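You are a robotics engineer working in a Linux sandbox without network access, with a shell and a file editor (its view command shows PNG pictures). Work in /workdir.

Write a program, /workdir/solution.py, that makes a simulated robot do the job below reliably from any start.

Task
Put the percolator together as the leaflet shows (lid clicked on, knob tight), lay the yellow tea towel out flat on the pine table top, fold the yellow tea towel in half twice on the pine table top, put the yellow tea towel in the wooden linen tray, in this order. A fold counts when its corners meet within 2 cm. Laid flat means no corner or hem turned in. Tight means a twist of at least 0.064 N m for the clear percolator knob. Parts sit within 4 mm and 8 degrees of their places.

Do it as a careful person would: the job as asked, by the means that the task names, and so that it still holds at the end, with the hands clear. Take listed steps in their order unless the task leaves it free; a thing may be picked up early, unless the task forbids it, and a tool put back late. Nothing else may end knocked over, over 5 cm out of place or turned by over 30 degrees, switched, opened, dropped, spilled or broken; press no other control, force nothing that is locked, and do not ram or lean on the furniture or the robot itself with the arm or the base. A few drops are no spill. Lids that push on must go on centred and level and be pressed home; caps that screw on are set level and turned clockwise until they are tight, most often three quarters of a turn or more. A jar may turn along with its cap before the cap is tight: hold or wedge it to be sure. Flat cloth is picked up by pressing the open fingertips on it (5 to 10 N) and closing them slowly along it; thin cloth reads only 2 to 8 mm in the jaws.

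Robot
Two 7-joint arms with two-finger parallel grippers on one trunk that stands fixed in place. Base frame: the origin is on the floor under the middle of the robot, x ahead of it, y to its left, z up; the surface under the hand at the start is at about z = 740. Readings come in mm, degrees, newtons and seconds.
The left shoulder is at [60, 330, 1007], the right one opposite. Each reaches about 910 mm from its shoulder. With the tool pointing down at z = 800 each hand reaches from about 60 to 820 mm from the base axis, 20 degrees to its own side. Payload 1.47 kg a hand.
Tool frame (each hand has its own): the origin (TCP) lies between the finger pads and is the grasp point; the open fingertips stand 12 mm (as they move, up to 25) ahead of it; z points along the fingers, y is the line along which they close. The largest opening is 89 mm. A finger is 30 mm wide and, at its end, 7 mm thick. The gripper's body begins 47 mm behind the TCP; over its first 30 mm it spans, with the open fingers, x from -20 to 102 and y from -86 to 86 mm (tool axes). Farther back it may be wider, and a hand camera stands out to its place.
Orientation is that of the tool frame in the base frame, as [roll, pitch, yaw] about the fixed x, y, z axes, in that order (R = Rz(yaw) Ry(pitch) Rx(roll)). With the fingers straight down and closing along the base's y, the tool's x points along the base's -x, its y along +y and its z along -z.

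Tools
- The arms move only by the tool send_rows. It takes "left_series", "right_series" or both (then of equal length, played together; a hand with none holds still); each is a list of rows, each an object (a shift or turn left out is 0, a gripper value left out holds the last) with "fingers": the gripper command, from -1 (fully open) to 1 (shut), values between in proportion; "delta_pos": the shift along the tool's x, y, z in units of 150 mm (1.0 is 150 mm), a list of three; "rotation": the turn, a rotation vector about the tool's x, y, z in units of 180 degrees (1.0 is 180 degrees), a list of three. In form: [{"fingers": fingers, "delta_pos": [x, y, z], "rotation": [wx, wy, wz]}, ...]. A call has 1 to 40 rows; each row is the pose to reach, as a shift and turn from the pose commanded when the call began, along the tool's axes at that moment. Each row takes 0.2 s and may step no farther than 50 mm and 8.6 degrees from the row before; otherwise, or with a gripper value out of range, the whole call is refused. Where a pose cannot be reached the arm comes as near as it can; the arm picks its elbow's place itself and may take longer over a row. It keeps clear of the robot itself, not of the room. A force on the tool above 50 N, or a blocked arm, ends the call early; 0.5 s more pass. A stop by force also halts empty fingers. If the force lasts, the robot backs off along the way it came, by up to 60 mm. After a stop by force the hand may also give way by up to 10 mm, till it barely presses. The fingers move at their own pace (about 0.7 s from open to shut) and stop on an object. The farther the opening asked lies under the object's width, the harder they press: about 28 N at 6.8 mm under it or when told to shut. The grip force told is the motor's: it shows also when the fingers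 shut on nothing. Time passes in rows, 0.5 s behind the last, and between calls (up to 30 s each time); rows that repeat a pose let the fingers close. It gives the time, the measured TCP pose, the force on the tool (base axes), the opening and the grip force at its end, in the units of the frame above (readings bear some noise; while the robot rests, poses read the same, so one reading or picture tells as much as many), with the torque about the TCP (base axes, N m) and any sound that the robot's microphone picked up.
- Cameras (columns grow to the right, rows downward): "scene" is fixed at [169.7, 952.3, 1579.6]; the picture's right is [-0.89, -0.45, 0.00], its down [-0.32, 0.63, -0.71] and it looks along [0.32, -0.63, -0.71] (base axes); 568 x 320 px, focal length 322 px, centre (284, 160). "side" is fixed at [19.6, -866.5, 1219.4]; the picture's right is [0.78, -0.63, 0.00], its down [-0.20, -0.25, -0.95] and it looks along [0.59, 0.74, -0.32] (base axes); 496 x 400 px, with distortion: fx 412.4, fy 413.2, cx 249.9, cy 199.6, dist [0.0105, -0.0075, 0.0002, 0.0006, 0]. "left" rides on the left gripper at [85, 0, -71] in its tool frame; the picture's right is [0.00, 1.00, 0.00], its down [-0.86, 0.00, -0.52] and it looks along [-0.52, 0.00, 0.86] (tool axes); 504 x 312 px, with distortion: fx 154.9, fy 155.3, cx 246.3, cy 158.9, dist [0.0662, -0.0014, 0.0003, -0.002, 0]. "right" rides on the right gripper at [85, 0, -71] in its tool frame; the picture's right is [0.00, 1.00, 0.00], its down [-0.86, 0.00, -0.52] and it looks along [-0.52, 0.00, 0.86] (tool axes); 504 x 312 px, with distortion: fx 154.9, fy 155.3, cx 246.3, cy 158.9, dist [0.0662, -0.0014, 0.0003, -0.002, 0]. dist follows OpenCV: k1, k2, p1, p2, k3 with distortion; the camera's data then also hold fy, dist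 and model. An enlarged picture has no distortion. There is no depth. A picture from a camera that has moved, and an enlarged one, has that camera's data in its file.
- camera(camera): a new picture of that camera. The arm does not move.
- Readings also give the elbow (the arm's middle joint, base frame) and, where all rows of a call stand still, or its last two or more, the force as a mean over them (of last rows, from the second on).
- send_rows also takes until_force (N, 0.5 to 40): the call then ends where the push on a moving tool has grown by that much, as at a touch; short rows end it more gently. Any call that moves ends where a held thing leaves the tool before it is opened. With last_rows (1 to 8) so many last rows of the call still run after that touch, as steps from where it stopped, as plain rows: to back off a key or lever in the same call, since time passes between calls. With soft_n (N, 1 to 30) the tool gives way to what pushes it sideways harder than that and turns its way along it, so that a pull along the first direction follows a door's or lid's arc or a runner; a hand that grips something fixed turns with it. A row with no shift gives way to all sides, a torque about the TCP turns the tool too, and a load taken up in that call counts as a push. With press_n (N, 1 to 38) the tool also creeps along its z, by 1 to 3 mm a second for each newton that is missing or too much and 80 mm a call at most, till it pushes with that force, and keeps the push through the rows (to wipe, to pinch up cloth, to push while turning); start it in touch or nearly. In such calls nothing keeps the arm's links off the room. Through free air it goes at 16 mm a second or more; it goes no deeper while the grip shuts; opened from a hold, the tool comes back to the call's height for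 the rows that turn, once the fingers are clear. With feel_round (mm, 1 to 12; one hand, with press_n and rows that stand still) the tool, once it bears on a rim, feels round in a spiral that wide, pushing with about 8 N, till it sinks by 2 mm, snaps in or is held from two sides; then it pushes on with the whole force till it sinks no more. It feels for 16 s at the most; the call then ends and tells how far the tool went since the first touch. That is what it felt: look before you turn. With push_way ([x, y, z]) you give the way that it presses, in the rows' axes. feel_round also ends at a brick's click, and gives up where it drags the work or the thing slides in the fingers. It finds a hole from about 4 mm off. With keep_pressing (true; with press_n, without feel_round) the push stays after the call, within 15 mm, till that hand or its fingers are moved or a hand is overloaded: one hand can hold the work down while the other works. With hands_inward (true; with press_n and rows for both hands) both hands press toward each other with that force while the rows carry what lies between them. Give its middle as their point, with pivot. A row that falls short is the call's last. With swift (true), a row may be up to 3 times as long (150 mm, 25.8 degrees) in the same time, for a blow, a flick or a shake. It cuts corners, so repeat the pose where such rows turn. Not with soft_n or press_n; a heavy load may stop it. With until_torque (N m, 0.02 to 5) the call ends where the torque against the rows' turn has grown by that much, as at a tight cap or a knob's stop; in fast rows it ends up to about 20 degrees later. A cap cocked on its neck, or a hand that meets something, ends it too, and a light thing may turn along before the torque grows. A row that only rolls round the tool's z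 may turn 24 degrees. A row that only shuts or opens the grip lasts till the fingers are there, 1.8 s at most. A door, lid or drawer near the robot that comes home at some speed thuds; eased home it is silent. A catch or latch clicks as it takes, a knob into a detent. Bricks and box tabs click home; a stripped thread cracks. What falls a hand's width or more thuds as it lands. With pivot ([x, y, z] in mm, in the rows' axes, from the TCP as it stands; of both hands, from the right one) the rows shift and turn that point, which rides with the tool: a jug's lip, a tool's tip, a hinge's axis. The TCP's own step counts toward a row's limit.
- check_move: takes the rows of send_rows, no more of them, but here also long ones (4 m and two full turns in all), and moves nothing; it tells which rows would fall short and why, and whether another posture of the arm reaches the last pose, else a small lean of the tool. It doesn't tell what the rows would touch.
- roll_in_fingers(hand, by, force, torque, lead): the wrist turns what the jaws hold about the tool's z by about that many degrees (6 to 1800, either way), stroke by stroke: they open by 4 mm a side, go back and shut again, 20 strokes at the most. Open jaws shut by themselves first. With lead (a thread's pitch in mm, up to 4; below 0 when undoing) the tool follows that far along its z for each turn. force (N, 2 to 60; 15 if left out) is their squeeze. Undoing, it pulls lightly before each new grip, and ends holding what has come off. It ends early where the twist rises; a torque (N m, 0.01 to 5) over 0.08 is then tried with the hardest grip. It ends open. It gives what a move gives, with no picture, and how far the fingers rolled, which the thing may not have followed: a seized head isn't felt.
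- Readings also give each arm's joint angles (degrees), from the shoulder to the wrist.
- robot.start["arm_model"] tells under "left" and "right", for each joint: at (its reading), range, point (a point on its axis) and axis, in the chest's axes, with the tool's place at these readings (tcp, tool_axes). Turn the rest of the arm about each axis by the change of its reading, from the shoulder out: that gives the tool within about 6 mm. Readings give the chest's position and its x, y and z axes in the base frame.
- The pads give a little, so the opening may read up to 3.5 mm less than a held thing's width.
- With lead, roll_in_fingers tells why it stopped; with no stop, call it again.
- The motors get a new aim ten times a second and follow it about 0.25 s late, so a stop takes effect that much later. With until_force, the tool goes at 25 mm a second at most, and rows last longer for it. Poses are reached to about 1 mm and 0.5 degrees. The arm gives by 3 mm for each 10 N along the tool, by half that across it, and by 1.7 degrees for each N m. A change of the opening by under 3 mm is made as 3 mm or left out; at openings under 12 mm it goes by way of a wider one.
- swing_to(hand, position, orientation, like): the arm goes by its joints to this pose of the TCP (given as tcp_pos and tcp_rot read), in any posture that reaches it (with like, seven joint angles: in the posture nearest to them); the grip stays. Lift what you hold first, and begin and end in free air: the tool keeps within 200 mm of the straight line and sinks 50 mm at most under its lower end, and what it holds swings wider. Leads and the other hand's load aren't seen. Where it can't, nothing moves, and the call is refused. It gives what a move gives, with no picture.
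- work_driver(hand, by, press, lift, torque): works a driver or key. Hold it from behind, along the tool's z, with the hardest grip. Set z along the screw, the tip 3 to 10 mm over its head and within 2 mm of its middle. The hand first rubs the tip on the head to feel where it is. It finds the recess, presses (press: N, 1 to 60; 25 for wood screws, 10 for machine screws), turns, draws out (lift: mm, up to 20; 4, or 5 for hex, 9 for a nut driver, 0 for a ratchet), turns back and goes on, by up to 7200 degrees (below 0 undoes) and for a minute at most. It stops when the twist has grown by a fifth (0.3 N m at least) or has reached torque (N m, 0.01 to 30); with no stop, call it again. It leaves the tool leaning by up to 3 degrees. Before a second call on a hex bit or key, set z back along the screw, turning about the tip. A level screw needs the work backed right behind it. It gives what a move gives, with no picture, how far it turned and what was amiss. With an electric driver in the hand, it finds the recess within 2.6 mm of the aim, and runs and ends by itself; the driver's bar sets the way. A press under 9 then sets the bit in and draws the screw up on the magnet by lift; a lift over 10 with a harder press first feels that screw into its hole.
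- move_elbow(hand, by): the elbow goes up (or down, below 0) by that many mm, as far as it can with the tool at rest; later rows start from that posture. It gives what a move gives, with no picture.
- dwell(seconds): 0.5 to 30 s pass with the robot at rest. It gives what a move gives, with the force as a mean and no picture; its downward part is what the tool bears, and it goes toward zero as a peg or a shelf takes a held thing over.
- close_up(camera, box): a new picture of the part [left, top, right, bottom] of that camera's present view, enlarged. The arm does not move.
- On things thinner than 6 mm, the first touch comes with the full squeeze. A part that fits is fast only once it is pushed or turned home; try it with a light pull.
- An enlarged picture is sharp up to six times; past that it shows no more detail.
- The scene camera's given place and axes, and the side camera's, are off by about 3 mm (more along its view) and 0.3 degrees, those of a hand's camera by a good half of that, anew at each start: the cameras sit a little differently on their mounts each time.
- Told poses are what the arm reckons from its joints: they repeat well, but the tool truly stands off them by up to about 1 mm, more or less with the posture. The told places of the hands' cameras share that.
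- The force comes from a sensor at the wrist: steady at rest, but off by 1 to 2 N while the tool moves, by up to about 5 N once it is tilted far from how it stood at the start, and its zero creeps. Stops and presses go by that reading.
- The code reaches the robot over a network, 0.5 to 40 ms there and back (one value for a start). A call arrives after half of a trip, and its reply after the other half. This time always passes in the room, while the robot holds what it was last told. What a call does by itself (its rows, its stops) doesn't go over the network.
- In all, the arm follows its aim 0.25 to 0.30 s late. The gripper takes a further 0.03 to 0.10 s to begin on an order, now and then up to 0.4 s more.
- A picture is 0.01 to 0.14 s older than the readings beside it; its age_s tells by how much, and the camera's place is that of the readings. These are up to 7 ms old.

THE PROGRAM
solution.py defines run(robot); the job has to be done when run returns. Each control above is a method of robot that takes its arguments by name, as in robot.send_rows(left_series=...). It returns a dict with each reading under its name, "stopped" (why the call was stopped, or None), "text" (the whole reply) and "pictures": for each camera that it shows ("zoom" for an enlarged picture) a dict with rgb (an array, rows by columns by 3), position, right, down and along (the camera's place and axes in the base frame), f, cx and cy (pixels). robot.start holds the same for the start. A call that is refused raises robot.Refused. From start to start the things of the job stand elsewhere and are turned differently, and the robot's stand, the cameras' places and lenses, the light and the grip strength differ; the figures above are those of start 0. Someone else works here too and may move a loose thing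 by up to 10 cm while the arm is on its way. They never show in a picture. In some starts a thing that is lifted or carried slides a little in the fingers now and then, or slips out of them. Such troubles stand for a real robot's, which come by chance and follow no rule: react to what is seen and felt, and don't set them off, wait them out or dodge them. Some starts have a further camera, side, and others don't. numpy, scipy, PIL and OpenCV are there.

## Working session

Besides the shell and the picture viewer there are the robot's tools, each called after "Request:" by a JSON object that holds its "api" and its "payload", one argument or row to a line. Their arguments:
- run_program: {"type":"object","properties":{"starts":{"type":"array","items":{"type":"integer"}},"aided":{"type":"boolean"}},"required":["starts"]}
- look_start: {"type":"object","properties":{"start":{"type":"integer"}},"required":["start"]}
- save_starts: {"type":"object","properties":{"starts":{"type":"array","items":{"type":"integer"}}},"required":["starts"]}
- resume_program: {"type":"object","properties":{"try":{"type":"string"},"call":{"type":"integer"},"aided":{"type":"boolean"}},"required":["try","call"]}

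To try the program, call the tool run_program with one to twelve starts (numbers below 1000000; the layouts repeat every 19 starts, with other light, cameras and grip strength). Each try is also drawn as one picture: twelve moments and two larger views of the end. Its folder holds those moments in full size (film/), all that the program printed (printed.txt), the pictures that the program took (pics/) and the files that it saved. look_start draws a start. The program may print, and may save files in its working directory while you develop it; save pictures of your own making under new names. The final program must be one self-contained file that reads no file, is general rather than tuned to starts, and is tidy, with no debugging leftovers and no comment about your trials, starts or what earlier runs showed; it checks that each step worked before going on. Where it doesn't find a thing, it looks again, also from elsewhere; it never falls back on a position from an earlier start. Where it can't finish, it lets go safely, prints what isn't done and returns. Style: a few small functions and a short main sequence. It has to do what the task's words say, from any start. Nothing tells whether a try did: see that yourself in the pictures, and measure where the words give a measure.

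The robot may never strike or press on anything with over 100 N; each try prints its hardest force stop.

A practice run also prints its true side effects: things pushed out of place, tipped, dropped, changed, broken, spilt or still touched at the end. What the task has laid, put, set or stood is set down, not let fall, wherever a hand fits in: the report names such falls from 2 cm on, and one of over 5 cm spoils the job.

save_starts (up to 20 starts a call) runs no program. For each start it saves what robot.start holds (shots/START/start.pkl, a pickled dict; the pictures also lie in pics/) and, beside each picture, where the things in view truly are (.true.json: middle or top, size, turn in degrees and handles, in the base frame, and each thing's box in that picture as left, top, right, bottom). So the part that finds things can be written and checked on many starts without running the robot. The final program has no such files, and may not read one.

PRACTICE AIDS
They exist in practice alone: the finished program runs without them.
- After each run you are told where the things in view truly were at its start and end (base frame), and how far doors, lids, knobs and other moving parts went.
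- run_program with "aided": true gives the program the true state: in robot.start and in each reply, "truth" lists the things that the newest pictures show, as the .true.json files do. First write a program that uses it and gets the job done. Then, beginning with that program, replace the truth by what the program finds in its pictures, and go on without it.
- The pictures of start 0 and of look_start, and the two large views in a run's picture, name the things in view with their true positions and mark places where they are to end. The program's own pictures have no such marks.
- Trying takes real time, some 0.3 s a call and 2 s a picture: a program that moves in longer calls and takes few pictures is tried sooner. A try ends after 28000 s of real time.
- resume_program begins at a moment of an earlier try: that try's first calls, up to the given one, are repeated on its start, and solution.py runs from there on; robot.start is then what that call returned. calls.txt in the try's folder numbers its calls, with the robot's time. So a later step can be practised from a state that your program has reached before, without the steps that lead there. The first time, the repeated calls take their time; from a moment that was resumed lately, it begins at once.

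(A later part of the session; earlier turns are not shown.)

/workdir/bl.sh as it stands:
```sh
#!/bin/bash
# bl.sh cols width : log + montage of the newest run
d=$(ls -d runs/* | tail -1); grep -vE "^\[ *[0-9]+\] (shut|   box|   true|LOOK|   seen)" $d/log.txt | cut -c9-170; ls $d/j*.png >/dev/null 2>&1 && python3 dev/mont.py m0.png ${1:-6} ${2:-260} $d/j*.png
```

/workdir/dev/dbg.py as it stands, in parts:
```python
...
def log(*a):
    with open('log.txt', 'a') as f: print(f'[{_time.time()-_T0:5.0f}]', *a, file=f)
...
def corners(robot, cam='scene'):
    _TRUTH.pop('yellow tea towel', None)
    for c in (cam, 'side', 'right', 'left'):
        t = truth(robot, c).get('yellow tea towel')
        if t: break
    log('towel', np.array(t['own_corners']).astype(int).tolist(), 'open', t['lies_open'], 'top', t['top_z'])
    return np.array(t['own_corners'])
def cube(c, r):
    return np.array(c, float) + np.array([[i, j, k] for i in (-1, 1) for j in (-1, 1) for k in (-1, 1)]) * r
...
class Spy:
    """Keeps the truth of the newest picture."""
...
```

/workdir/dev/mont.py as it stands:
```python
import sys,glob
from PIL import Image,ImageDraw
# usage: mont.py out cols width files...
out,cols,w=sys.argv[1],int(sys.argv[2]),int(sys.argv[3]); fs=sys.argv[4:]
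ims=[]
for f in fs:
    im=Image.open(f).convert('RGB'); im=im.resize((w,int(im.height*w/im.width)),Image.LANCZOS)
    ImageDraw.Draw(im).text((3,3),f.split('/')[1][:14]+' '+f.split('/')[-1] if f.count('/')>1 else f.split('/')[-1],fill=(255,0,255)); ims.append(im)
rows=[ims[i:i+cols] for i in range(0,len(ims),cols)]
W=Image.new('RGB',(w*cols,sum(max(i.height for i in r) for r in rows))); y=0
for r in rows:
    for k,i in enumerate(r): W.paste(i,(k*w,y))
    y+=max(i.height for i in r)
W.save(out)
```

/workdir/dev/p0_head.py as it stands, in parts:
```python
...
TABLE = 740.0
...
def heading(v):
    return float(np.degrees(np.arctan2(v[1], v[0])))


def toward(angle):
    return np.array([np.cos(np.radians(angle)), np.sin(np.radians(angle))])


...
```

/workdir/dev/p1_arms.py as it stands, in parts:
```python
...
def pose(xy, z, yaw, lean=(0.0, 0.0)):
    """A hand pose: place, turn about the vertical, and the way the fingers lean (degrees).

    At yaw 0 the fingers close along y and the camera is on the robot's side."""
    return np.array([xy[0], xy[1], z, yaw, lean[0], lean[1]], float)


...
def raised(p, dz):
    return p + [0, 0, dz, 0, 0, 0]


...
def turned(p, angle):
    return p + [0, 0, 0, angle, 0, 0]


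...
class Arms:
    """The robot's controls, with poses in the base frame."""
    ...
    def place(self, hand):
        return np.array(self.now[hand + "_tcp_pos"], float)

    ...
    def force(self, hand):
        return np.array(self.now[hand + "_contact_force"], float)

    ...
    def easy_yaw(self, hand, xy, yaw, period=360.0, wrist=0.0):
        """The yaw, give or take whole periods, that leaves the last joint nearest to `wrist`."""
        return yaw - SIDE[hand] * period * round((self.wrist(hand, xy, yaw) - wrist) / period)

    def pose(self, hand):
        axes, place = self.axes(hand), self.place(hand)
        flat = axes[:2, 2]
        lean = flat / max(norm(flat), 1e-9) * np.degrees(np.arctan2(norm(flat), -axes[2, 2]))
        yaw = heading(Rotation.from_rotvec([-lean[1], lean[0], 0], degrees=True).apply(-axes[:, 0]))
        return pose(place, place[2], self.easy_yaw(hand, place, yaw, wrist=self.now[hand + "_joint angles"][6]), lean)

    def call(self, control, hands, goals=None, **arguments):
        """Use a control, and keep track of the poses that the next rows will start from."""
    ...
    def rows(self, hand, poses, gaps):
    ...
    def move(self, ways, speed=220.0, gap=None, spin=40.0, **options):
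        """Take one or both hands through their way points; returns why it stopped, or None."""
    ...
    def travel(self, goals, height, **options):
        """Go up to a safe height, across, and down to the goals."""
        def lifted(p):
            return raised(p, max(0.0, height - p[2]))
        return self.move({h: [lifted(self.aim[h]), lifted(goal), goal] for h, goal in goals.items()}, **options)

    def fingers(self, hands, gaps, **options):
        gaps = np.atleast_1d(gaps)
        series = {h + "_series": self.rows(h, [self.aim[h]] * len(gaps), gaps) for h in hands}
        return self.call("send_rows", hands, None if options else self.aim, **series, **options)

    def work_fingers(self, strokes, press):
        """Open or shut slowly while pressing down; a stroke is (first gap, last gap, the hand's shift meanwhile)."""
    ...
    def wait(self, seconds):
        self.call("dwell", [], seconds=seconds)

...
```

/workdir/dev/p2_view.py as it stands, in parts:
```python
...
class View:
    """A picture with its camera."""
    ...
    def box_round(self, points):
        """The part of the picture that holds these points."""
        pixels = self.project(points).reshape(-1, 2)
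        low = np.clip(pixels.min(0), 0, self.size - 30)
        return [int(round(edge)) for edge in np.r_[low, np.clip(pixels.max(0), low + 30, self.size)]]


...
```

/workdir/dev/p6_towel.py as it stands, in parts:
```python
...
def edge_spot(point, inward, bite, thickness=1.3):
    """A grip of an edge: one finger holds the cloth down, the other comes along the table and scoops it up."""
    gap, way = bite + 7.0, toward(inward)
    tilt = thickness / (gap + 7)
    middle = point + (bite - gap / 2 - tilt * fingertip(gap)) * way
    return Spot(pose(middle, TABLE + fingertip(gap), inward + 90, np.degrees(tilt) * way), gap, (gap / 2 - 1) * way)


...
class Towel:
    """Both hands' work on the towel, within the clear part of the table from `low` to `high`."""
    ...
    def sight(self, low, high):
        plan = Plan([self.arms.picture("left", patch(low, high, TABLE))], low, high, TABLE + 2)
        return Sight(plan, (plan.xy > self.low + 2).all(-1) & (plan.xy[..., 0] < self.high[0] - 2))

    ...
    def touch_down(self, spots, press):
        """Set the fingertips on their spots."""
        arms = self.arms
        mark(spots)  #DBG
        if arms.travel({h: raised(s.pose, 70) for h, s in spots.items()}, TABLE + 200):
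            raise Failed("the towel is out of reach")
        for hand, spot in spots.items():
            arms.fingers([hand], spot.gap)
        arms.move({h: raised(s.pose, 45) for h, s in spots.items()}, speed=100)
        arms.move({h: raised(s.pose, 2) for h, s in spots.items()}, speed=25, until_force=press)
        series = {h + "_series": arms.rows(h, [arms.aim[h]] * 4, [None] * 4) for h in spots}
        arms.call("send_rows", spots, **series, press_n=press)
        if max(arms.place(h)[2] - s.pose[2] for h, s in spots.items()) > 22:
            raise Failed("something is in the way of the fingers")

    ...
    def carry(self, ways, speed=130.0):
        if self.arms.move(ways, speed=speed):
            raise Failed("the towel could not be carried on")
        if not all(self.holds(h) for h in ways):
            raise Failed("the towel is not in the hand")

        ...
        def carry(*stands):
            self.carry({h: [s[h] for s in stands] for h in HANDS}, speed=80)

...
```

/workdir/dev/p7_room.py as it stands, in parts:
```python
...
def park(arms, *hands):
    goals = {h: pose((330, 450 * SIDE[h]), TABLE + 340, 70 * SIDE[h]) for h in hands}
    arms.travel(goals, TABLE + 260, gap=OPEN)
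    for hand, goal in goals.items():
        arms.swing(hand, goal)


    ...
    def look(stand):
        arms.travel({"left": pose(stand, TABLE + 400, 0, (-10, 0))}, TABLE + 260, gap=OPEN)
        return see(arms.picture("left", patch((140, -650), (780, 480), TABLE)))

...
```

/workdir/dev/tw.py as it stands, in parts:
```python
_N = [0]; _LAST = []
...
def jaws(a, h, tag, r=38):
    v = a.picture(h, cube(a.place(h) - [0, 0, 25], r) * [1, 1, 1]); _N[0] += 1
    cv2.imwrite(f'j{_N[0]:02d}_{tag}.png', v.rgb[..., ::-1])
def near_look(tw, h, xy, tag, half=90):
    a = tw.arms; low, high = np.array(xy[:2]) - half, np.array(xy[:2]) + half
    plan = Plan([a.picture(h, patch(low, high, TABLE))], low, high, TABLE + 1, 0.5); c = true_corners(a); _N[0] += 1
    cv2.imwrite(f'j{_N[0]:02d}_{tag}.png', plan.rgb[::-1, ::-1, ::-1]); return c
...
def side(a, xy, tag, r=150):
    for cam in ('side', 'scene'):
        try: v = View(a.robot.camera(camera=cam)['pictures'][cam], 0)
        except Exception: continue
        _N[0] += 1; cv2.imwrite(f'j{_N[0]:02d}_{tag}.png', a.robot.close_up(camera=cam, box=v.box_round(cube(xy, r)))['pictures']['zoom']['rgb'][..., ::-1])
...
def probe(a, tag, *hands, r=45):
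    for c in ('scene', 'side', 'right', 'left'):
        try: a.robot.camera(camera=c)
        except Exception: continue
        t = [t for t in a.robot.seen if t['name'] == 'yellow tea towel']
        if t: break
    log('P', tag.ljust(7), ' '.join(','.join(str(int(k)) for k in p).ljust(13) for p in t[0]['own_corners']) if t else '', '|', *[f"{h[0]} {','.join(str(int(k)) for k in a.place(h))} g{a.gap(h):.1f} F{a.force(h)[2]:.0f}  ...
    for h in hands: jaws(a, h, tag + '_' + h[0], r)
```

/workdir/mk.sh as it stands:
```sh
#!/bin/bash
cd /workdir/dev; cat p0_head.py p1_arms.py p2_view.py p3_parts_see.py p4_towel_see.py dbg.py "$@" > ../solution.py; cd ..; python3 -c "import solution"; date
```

View /workdir/m0.png

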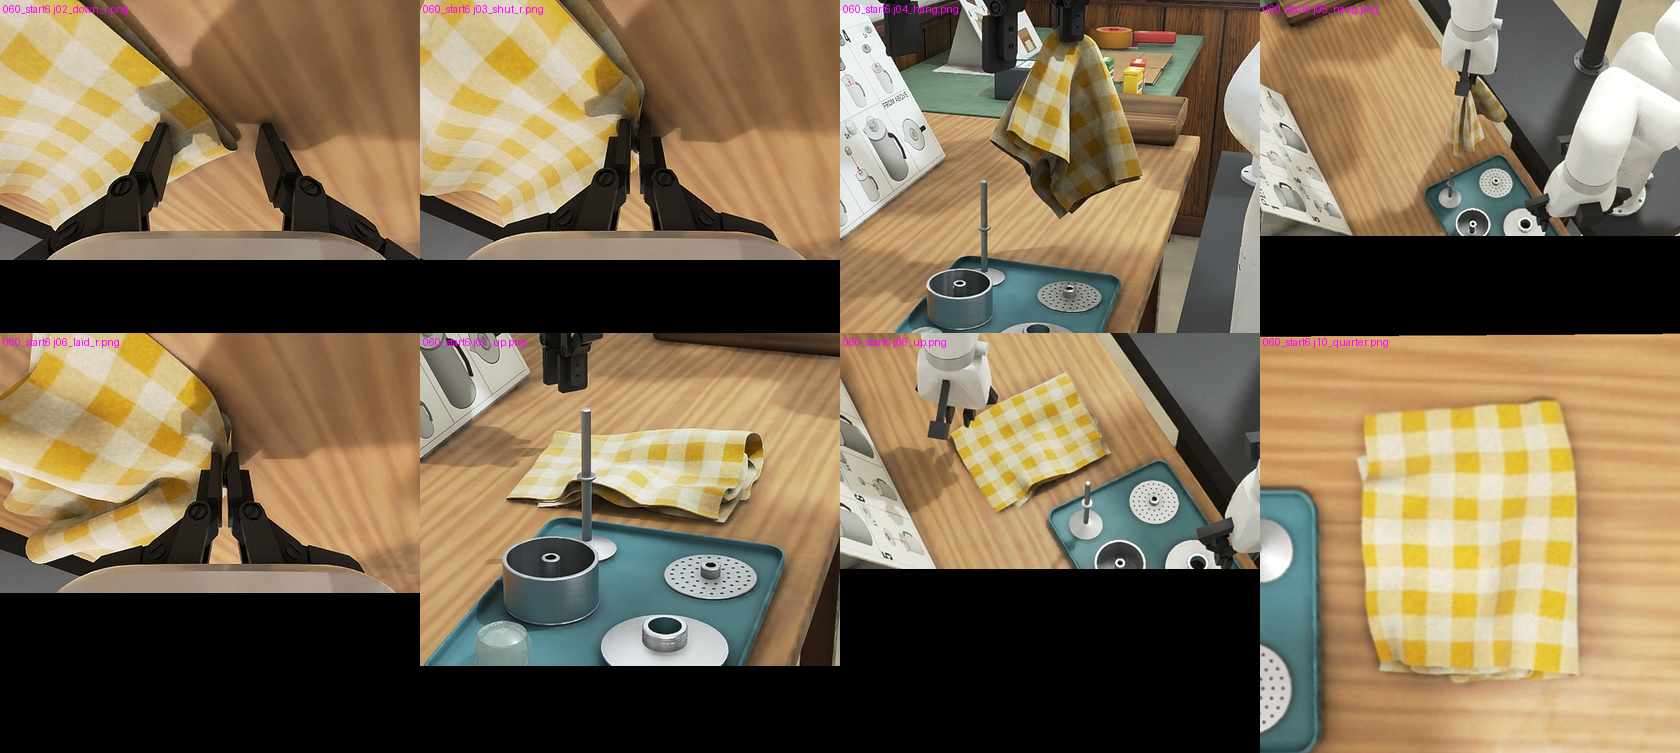

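```bash
cd /workdir
cat > dev/e36.py <<'E'
BITE = 38.0
def by_creases(self, sight, bite, share):
    a = self.arms; h = 'right'
    loose, hem, c, m = sight.corners
    point = m + share * (c - m); out = toward(heading(c - m) + 90)
    def spot(thick):
        s = edge_spot(point, heading(-out), bite, thick); return s._replace(pose=turned(s.pose, a.easy_yaw(h, point, s.pose[3], 180, -60) - s.pose[3]))
    s = spot(10.0); a.travel({h: raised(s.pose, 45)}, TABLE + 200, gap=s.gap); a.wait(0.5); zero = np.array(a.now[h + '_ft_torque'])
    self.touch_down({h: s}, 7)
    for thick in (10, 8, 6.5, 5, 3.5, 2, 1):
        p = spot(thick).pose; p[2] = a.aim[h][2] - 0.5
        a.call('send_rows', [h], **{h + '_series': a.rows(h, [p] * 4, [None] * 4)}, press_n=7)
        arm = np.cross(np.r_[out, 0], [0, 0, 1]) @ (np.array(a.now[h + '_ft_torque']) - zero) * 1000 / a.force(h)[2]
        log('level', thick, round(arm), a.place(h), a.force(h))
        if arm < 8: break
    probe(a, 'down', h, r=60)
    a.work_fingers({h: (s.gap, 0.0, s.shift)}, 7); probe(a, 'shut', h, r=45)
    yaw = s.pose[3]; R = 220 - bite; foot = point - 220 * out
    def at(run, height): return pose(foot + run * out, TABLE + 25 + height, yaw)
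    self.carry({h: at(R - 3, 25)}, speed=60); probe(a, 'lift', h, r=45); side(a, np.r_[point, 770], 'lift', 70)
    self.carry({h: [at(R - 40, 100), at(R - 110, 170), at(40, 230)]}, speed=100); a.wait(1); probe(a, 'hang'); side(a, np.r_[foot + 40 * out, 870], 'hang', 120)
    self.carry({h: [at(-25, R + 5), at(25, R - 25), at(90, R - 70), at(R - 30, 55), at(R, 10)]}, speed=90); probe(a, 'laid')
    a.fingers([h], 24); a.move({h: [at(R + 50, 10), at(R + 50, 70)]}, speed=60); probe(a, 'up'); side(a, np.r_[point - 60 * out, 750], 'up', 100); park(a, h)
def side(a, xy, tag, r):
    v = View(a.robot.camera(camera='side')['pictures']['side'], 0)
    _N[0] += 1; cv2.imwrite(f'j{_N[0]:02d}_{tag}.png', a.robot.close_up(camera='side', box=v.box_round(cube(xy, r)))['pictures']['zoom']['rgb'][..., ::-1])
def run(robot):
    a = Arms(Spy(robot)); a.camera_shift['left'] = np.array([-2., -0.8, 1.8]); tw = Towel(a, (214, -458), (632, 132))
    S = tw.look()
    for bite in (44.0, 44.0):
        park(a, 'left'); by_creases(tw, S, bite, 0.42); S = tw.look(); log(S.corners.ravel()); near_look(tw, 'left', S.corners.mean(0), 'quarter', 170)
E
./mk.sh p6_towel.py p7_room.py tw.py e36.py
```

```text
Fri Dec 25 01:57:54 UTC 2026
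```

Request:
{"api": "resume_program", "payload": {
  "try": "059_start6",
  "call": 214,
  "aided": true
}}

```text
start 6: the program ran to its end; ended at 451 s after 103 calls; force stops 0; side effects: linen box was pushed out of place; picture: runs/061_start6/film.png
truly, at the start (base frame, mm): percolator pot middle [581.0, 331.0, 802.0], turned 137.0 degrees; pump stem middle [401.0, 176.0, 808.0], turned -89.0 degrees; grounds basket middle [397.0, 269.0, 764.0], turned -89.0 degrees; spreader plate middle [291.0, 190.0, 750.0], turned -89.0 degrees; percolator lid middle [294.0, 315.0, 756.0], turned -89.0 degrees; clear percolator knob middle [400.0, 358.0, 758.0], turned -89.0 degrees; yellow tea towel middle [452.0, -98.0, 767.0], its own corners [[369.0, -162.0, 741.0], [423.0, -44.0, 741.0], [389.0, -29.0, 741.0], [539.0, -188.0, 741.0]], 20% lying open; pine table top top [620.0, -52.0, 740.0], turned 90.0 degrees; linen box top [396.0, -347.0, 746.0], turned -86.0 degrees; draining tray middle [343.0, 265.0, 746.0], turned -89.0 degrees; percolator leaflet middle [687.0, -55.0, 873.0], turned -92.0 degrees; wooden linen tray middle [396.0, -347.0, 762.0], turned -86.0 degrees
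truly, at the end (base frame, mm): percolator pot middle [581.0, 331.0, 802.0], turned 137.0 degrees; pump stem middle [401.0, 176.0, 808.0], turned -89.0 degrees; grounds basket middle [397.0, 269.0, 764.0], turned -89.0 degrees; spreader plate middle [291.0, 190.0, 750.0], turned -89.0 degrees; percolator lid middle [294.0, 315.0, 756.0], turned -89.0 degrees; clear percolator knob middle [400.0, 358.0, 758.0], turned -89.0 degrees; yellow tea towel middle [399.0, 43.0, 757.0], its own corners [[318.0, 129.0, 742.0], [316.0, 52.0, 754.0], [352.0, 133.0, 760.0], [384.0, 74.0, 743.0]], 23% lying open; pine table top top [620.0, -52.0, 740.0], turned 90.0 degrees; linen box top [392.0, -571.0, 746.0], turned -90.0 degrees; wooden linen tray middle [392.0, -571.0, 762.0], turned -90.0 degrees; percolator leaflet middle [726.0, -52.0, 873.0], turned -90.0 degrees
```

```bash
cd /workdir && ./bl.sh 5 360
```

```text
level 10 34 [496.3  56.3 766.5] [ 2.8 -1.1  7.6]
level 8 38 [493.6  56.6 766.8] [3.2 0.6 6. ]
level 6.5 32 [493.1  56.1 765.8] [1.7 1.1 6.5]
level 5 32 [492.4  56.5 765.1] [1.1 1.2 6.3]
level 3.5 17 [492.4  56.2 764.6] [0.5 1.5 6.9]
level 2 -28 [490.7  56.3 764.1] [-0.4  1.5  7.4]
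P down    290,121,749   290,114,746   286,96,745    300,60,744    | r 490,56,764 g51.6 F7 T-0.05,0.26
P shut    294,124,749   293,116,746   290,101,746   303,64,744    | r 468,55,768 g2.9 F7 T-0.06,0.05
P lift    287,122,750   287,115,746   283,100,746   297,62,744    | r 460,54,784 g2.9 F-0 T-0.05,0.05
P hang    363,142,808   354,90,774    302,109,793   329,98,795    |
P laid    297,135,756   305,68,749    287,117,749   296,89,743    |
P up      317,129,751   332,66,749    323,121,748   326,86,743    |
[317.5 133.8 304.8 -43.4 528.9 -46.1 541.1 127.9]
level 10 38 [522.   55.6 766.5] [ 2.4 -1.1  7.5]
level 8 33 [520.   56.  766.9] [ 2.  -1.4  7.4]
level 6.5 24 [519.3  56.1 765.9] [ 1.6 -1.9  6.1]
level 5 19 [519.3  56.  764.7] [ 0.9 -1.3  6.3]
level 3.5 -1 [518.1  56.6 764.4] [ 0.5 -1.3  7.4]
P down    317,129,751   332,66,749    323,121,748   326,86,743    | r 518,56,764 g51.2 F7 T-0.07,0.07
P shut    317,129,750   332,66,749    323,121,747   326,86,743    | r 495,58,767 g12.7 F7 T-0.03,0.08
P lift    313,129,750   330,65,750    319,121,747   322,85,743    | r 486,57,785 g12.7 F-0 T-0.05,0.06
P hang    314,129,749   312,61,754    368,129,794   400,108,782   |
P laid    316,129,745   315,55,755    330,131,760   375,76,742    |
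P up      318,129,742   316,52,754    352,133,760   384,74,743    |
[317.1 150.2 276.9 -20.8 493.9 -41.2 550.7 103.2]
```

View /workdir/m0.png

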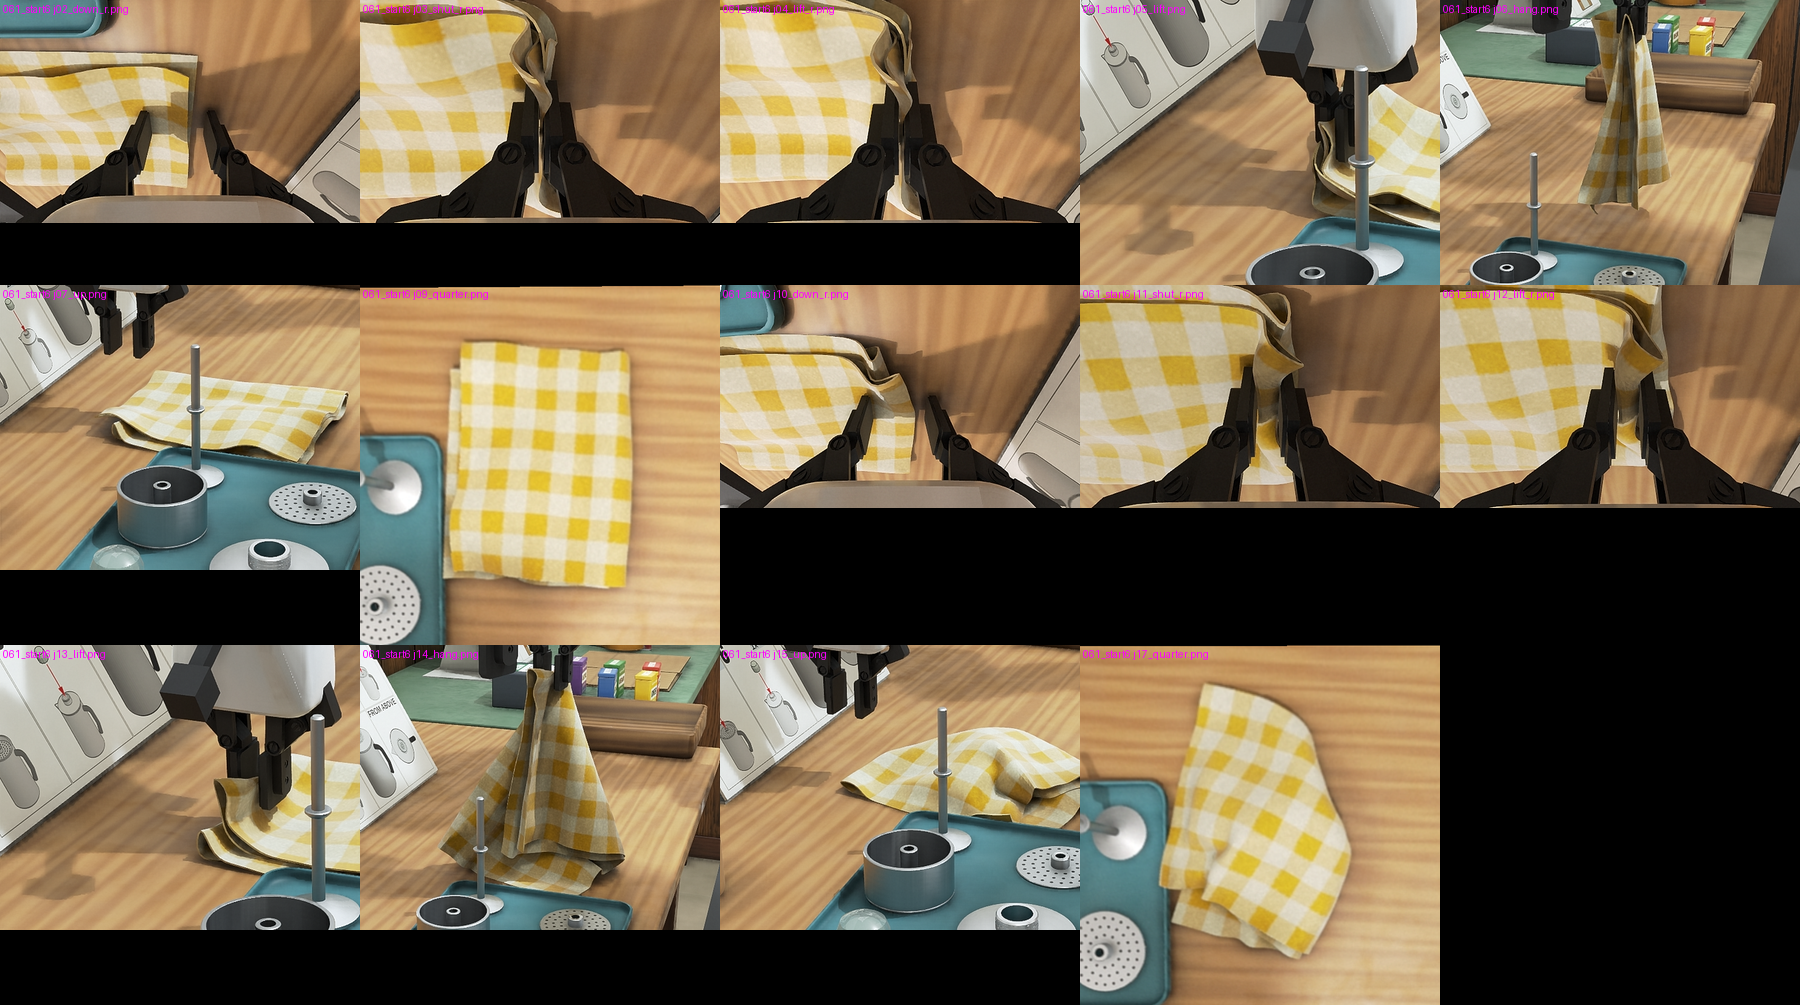

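```bash
cd /workdir && grep -h true runs/059_start6/log.txt runs/060_start6/log.txt runs/061_start6/log.txt | cut -c1-140; python3 dev/mont.py m0.png 3 520 runs/059_start6/j18_quarter.png runs/061_start6/p01_.png runs/061_start6/j02_down_r.png runs/060_start6/j02_down_r.png runs/059_start6/j15_m2.png runs/059_start6/j10_mid.png
```

```text
[    6]    true [[261, -363, 741], [263, 65, 741], [595, 75, 750], [595, -350, 741]] open 0.99 top 755.0
[  208]    true [[289, 120, 750], [289, 113, 747], [284, 105, 755], [294, 100, 750]] open 0.27 top 765.0
[  209]    true [[289, 120, 750], [289, 113, 747], [284, 105, 755], [294, 100, 750]] open 0.27 top 765.0
[  151]    true [[290, 121, 749], [290, 114, 746], [285, 94, 745], [300, 60, 744]] open 0.26 top 767.0
[  264]    true [[305, 82, 743], [314, 42, 741], [311, 81, 745], [328, 34, 745]] open 0.25 top 783.0
[  265]    true [[305, 82, 743], [314, 42, 741], [311, 81, 745], [328, 34, 745]] open 0.25 top 783.0
[    5]    true [[290, 121, 749], [290, 114, 746], [285, 94, 745], [300, 60, 744]] open 0.26 top 767.0
[  141]    true [[317, 129, 751], [332, 66, 749], [323, 121, 748], [326, 86, 743]] open 0.27 top 764.0
[  142]    true [[317, 129, 751], [332, 66, 749], [323, 121, 748], [326, 86, 743]] open 0.27 top 764.0
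[  249]    true [[318, 129, 742], [316, 52, 754], [352, 133, 760], [384, 74, 743]] open 0.23 top 794.0
[  250]    true [[318, 129, 742], [316, 52, 754], [352, 133, 760], [384, 74, 743]] open 0.23 top 794.0
```

View /workdir/m0.png

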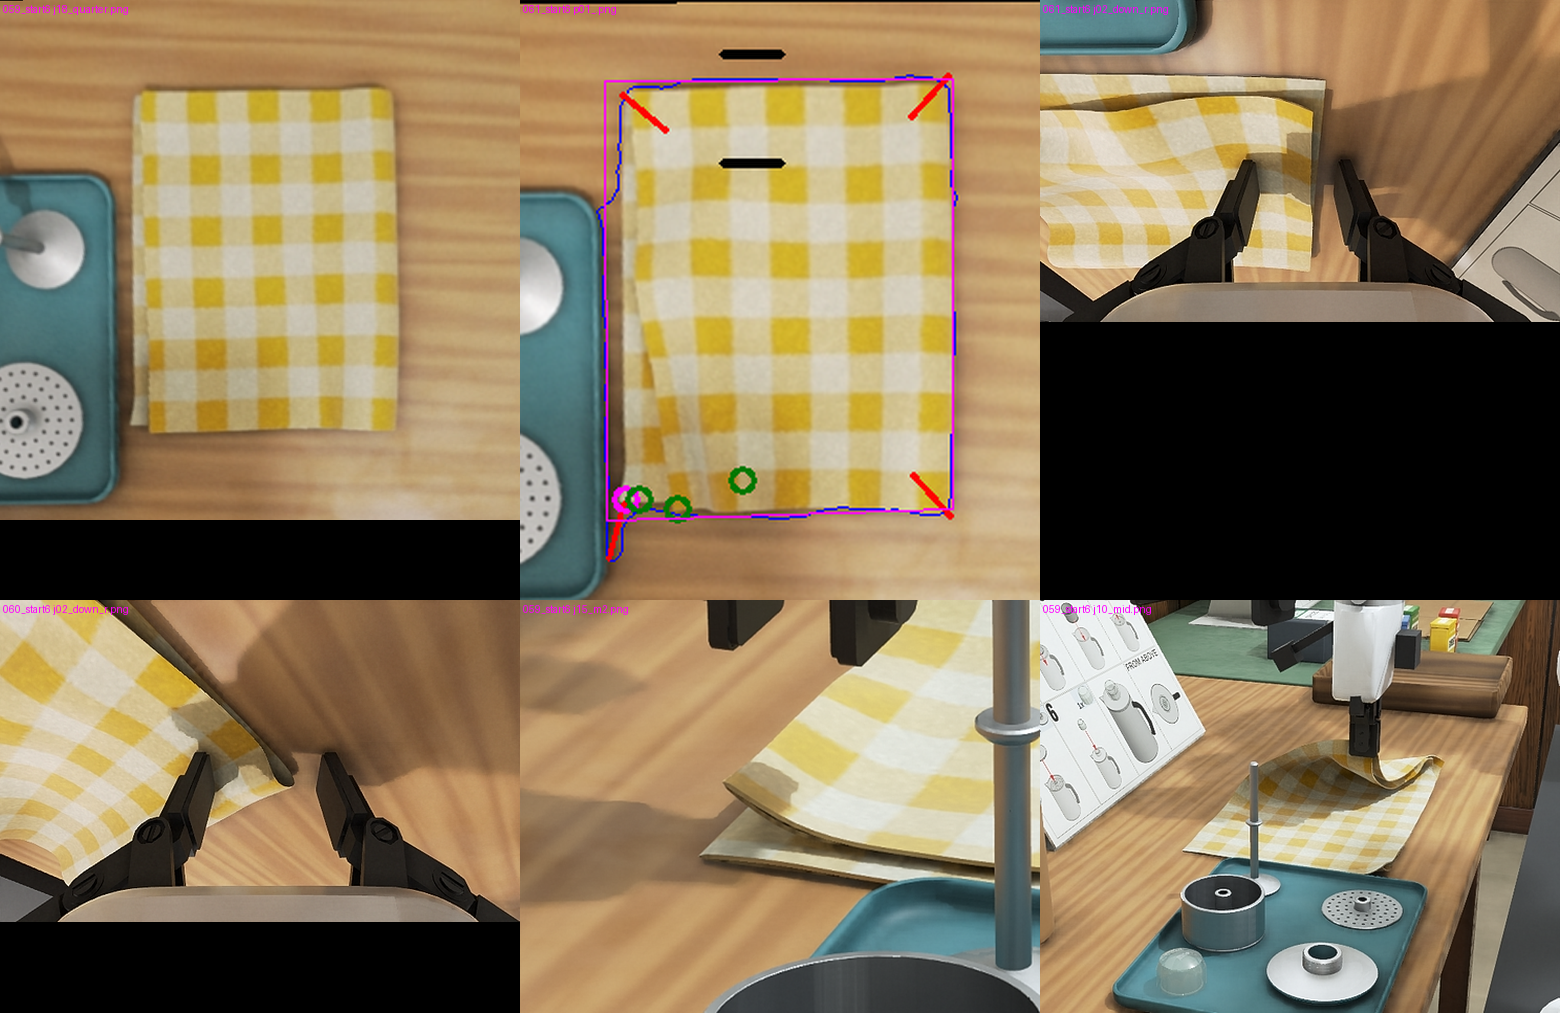

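```bash
cd /workdir && ls dev && wc -l dev/p*.py
```

```text
dbg.py
e1.py
e10.py
e11.py
e12.py
e13.py
e14.py
e15.py
e16.py
e17.py
e18.py
e19.py
e2.py
e20.py
e21.py
e22.py
e23.py
e24.py
e25.py
e26.py
e27.py
e28.py
e29.py
e3.py
e30.py
e31.py
e32.py
e33.py
e34.py
e35.py
e36.py
e4.py
e5.py
e6.py
e7.py
e8.py
e9.py
kin.py
lib0.py
mont.py
off.py
old2_p6.py
old_p4.py
old_p6.py
p0_head.py
p1_arms.py
p2_view.py
p3_parts_see.py
p4_towel_see.py
p5_percolator.py
p6_towel.py
p7_room.py
r.py
t1.py
t10.py
t11.py
t12.py
t13.py
t2.py
t3.py
t4.py
t5.py
t6.py
t7.py
t8.py
t9.py
tw.py
v.py
   41 dev/p0_head.py
  162 dev/p1_arms.py
   96 dev/p2_view.py
   75 dev/p3_parts_see.py
  140 dev/p4_towel_see.py
  232 dev/p5_percolator.py
  305 dev/p6_towel.py
  178 dev/p7_room.py
 1229 total
```

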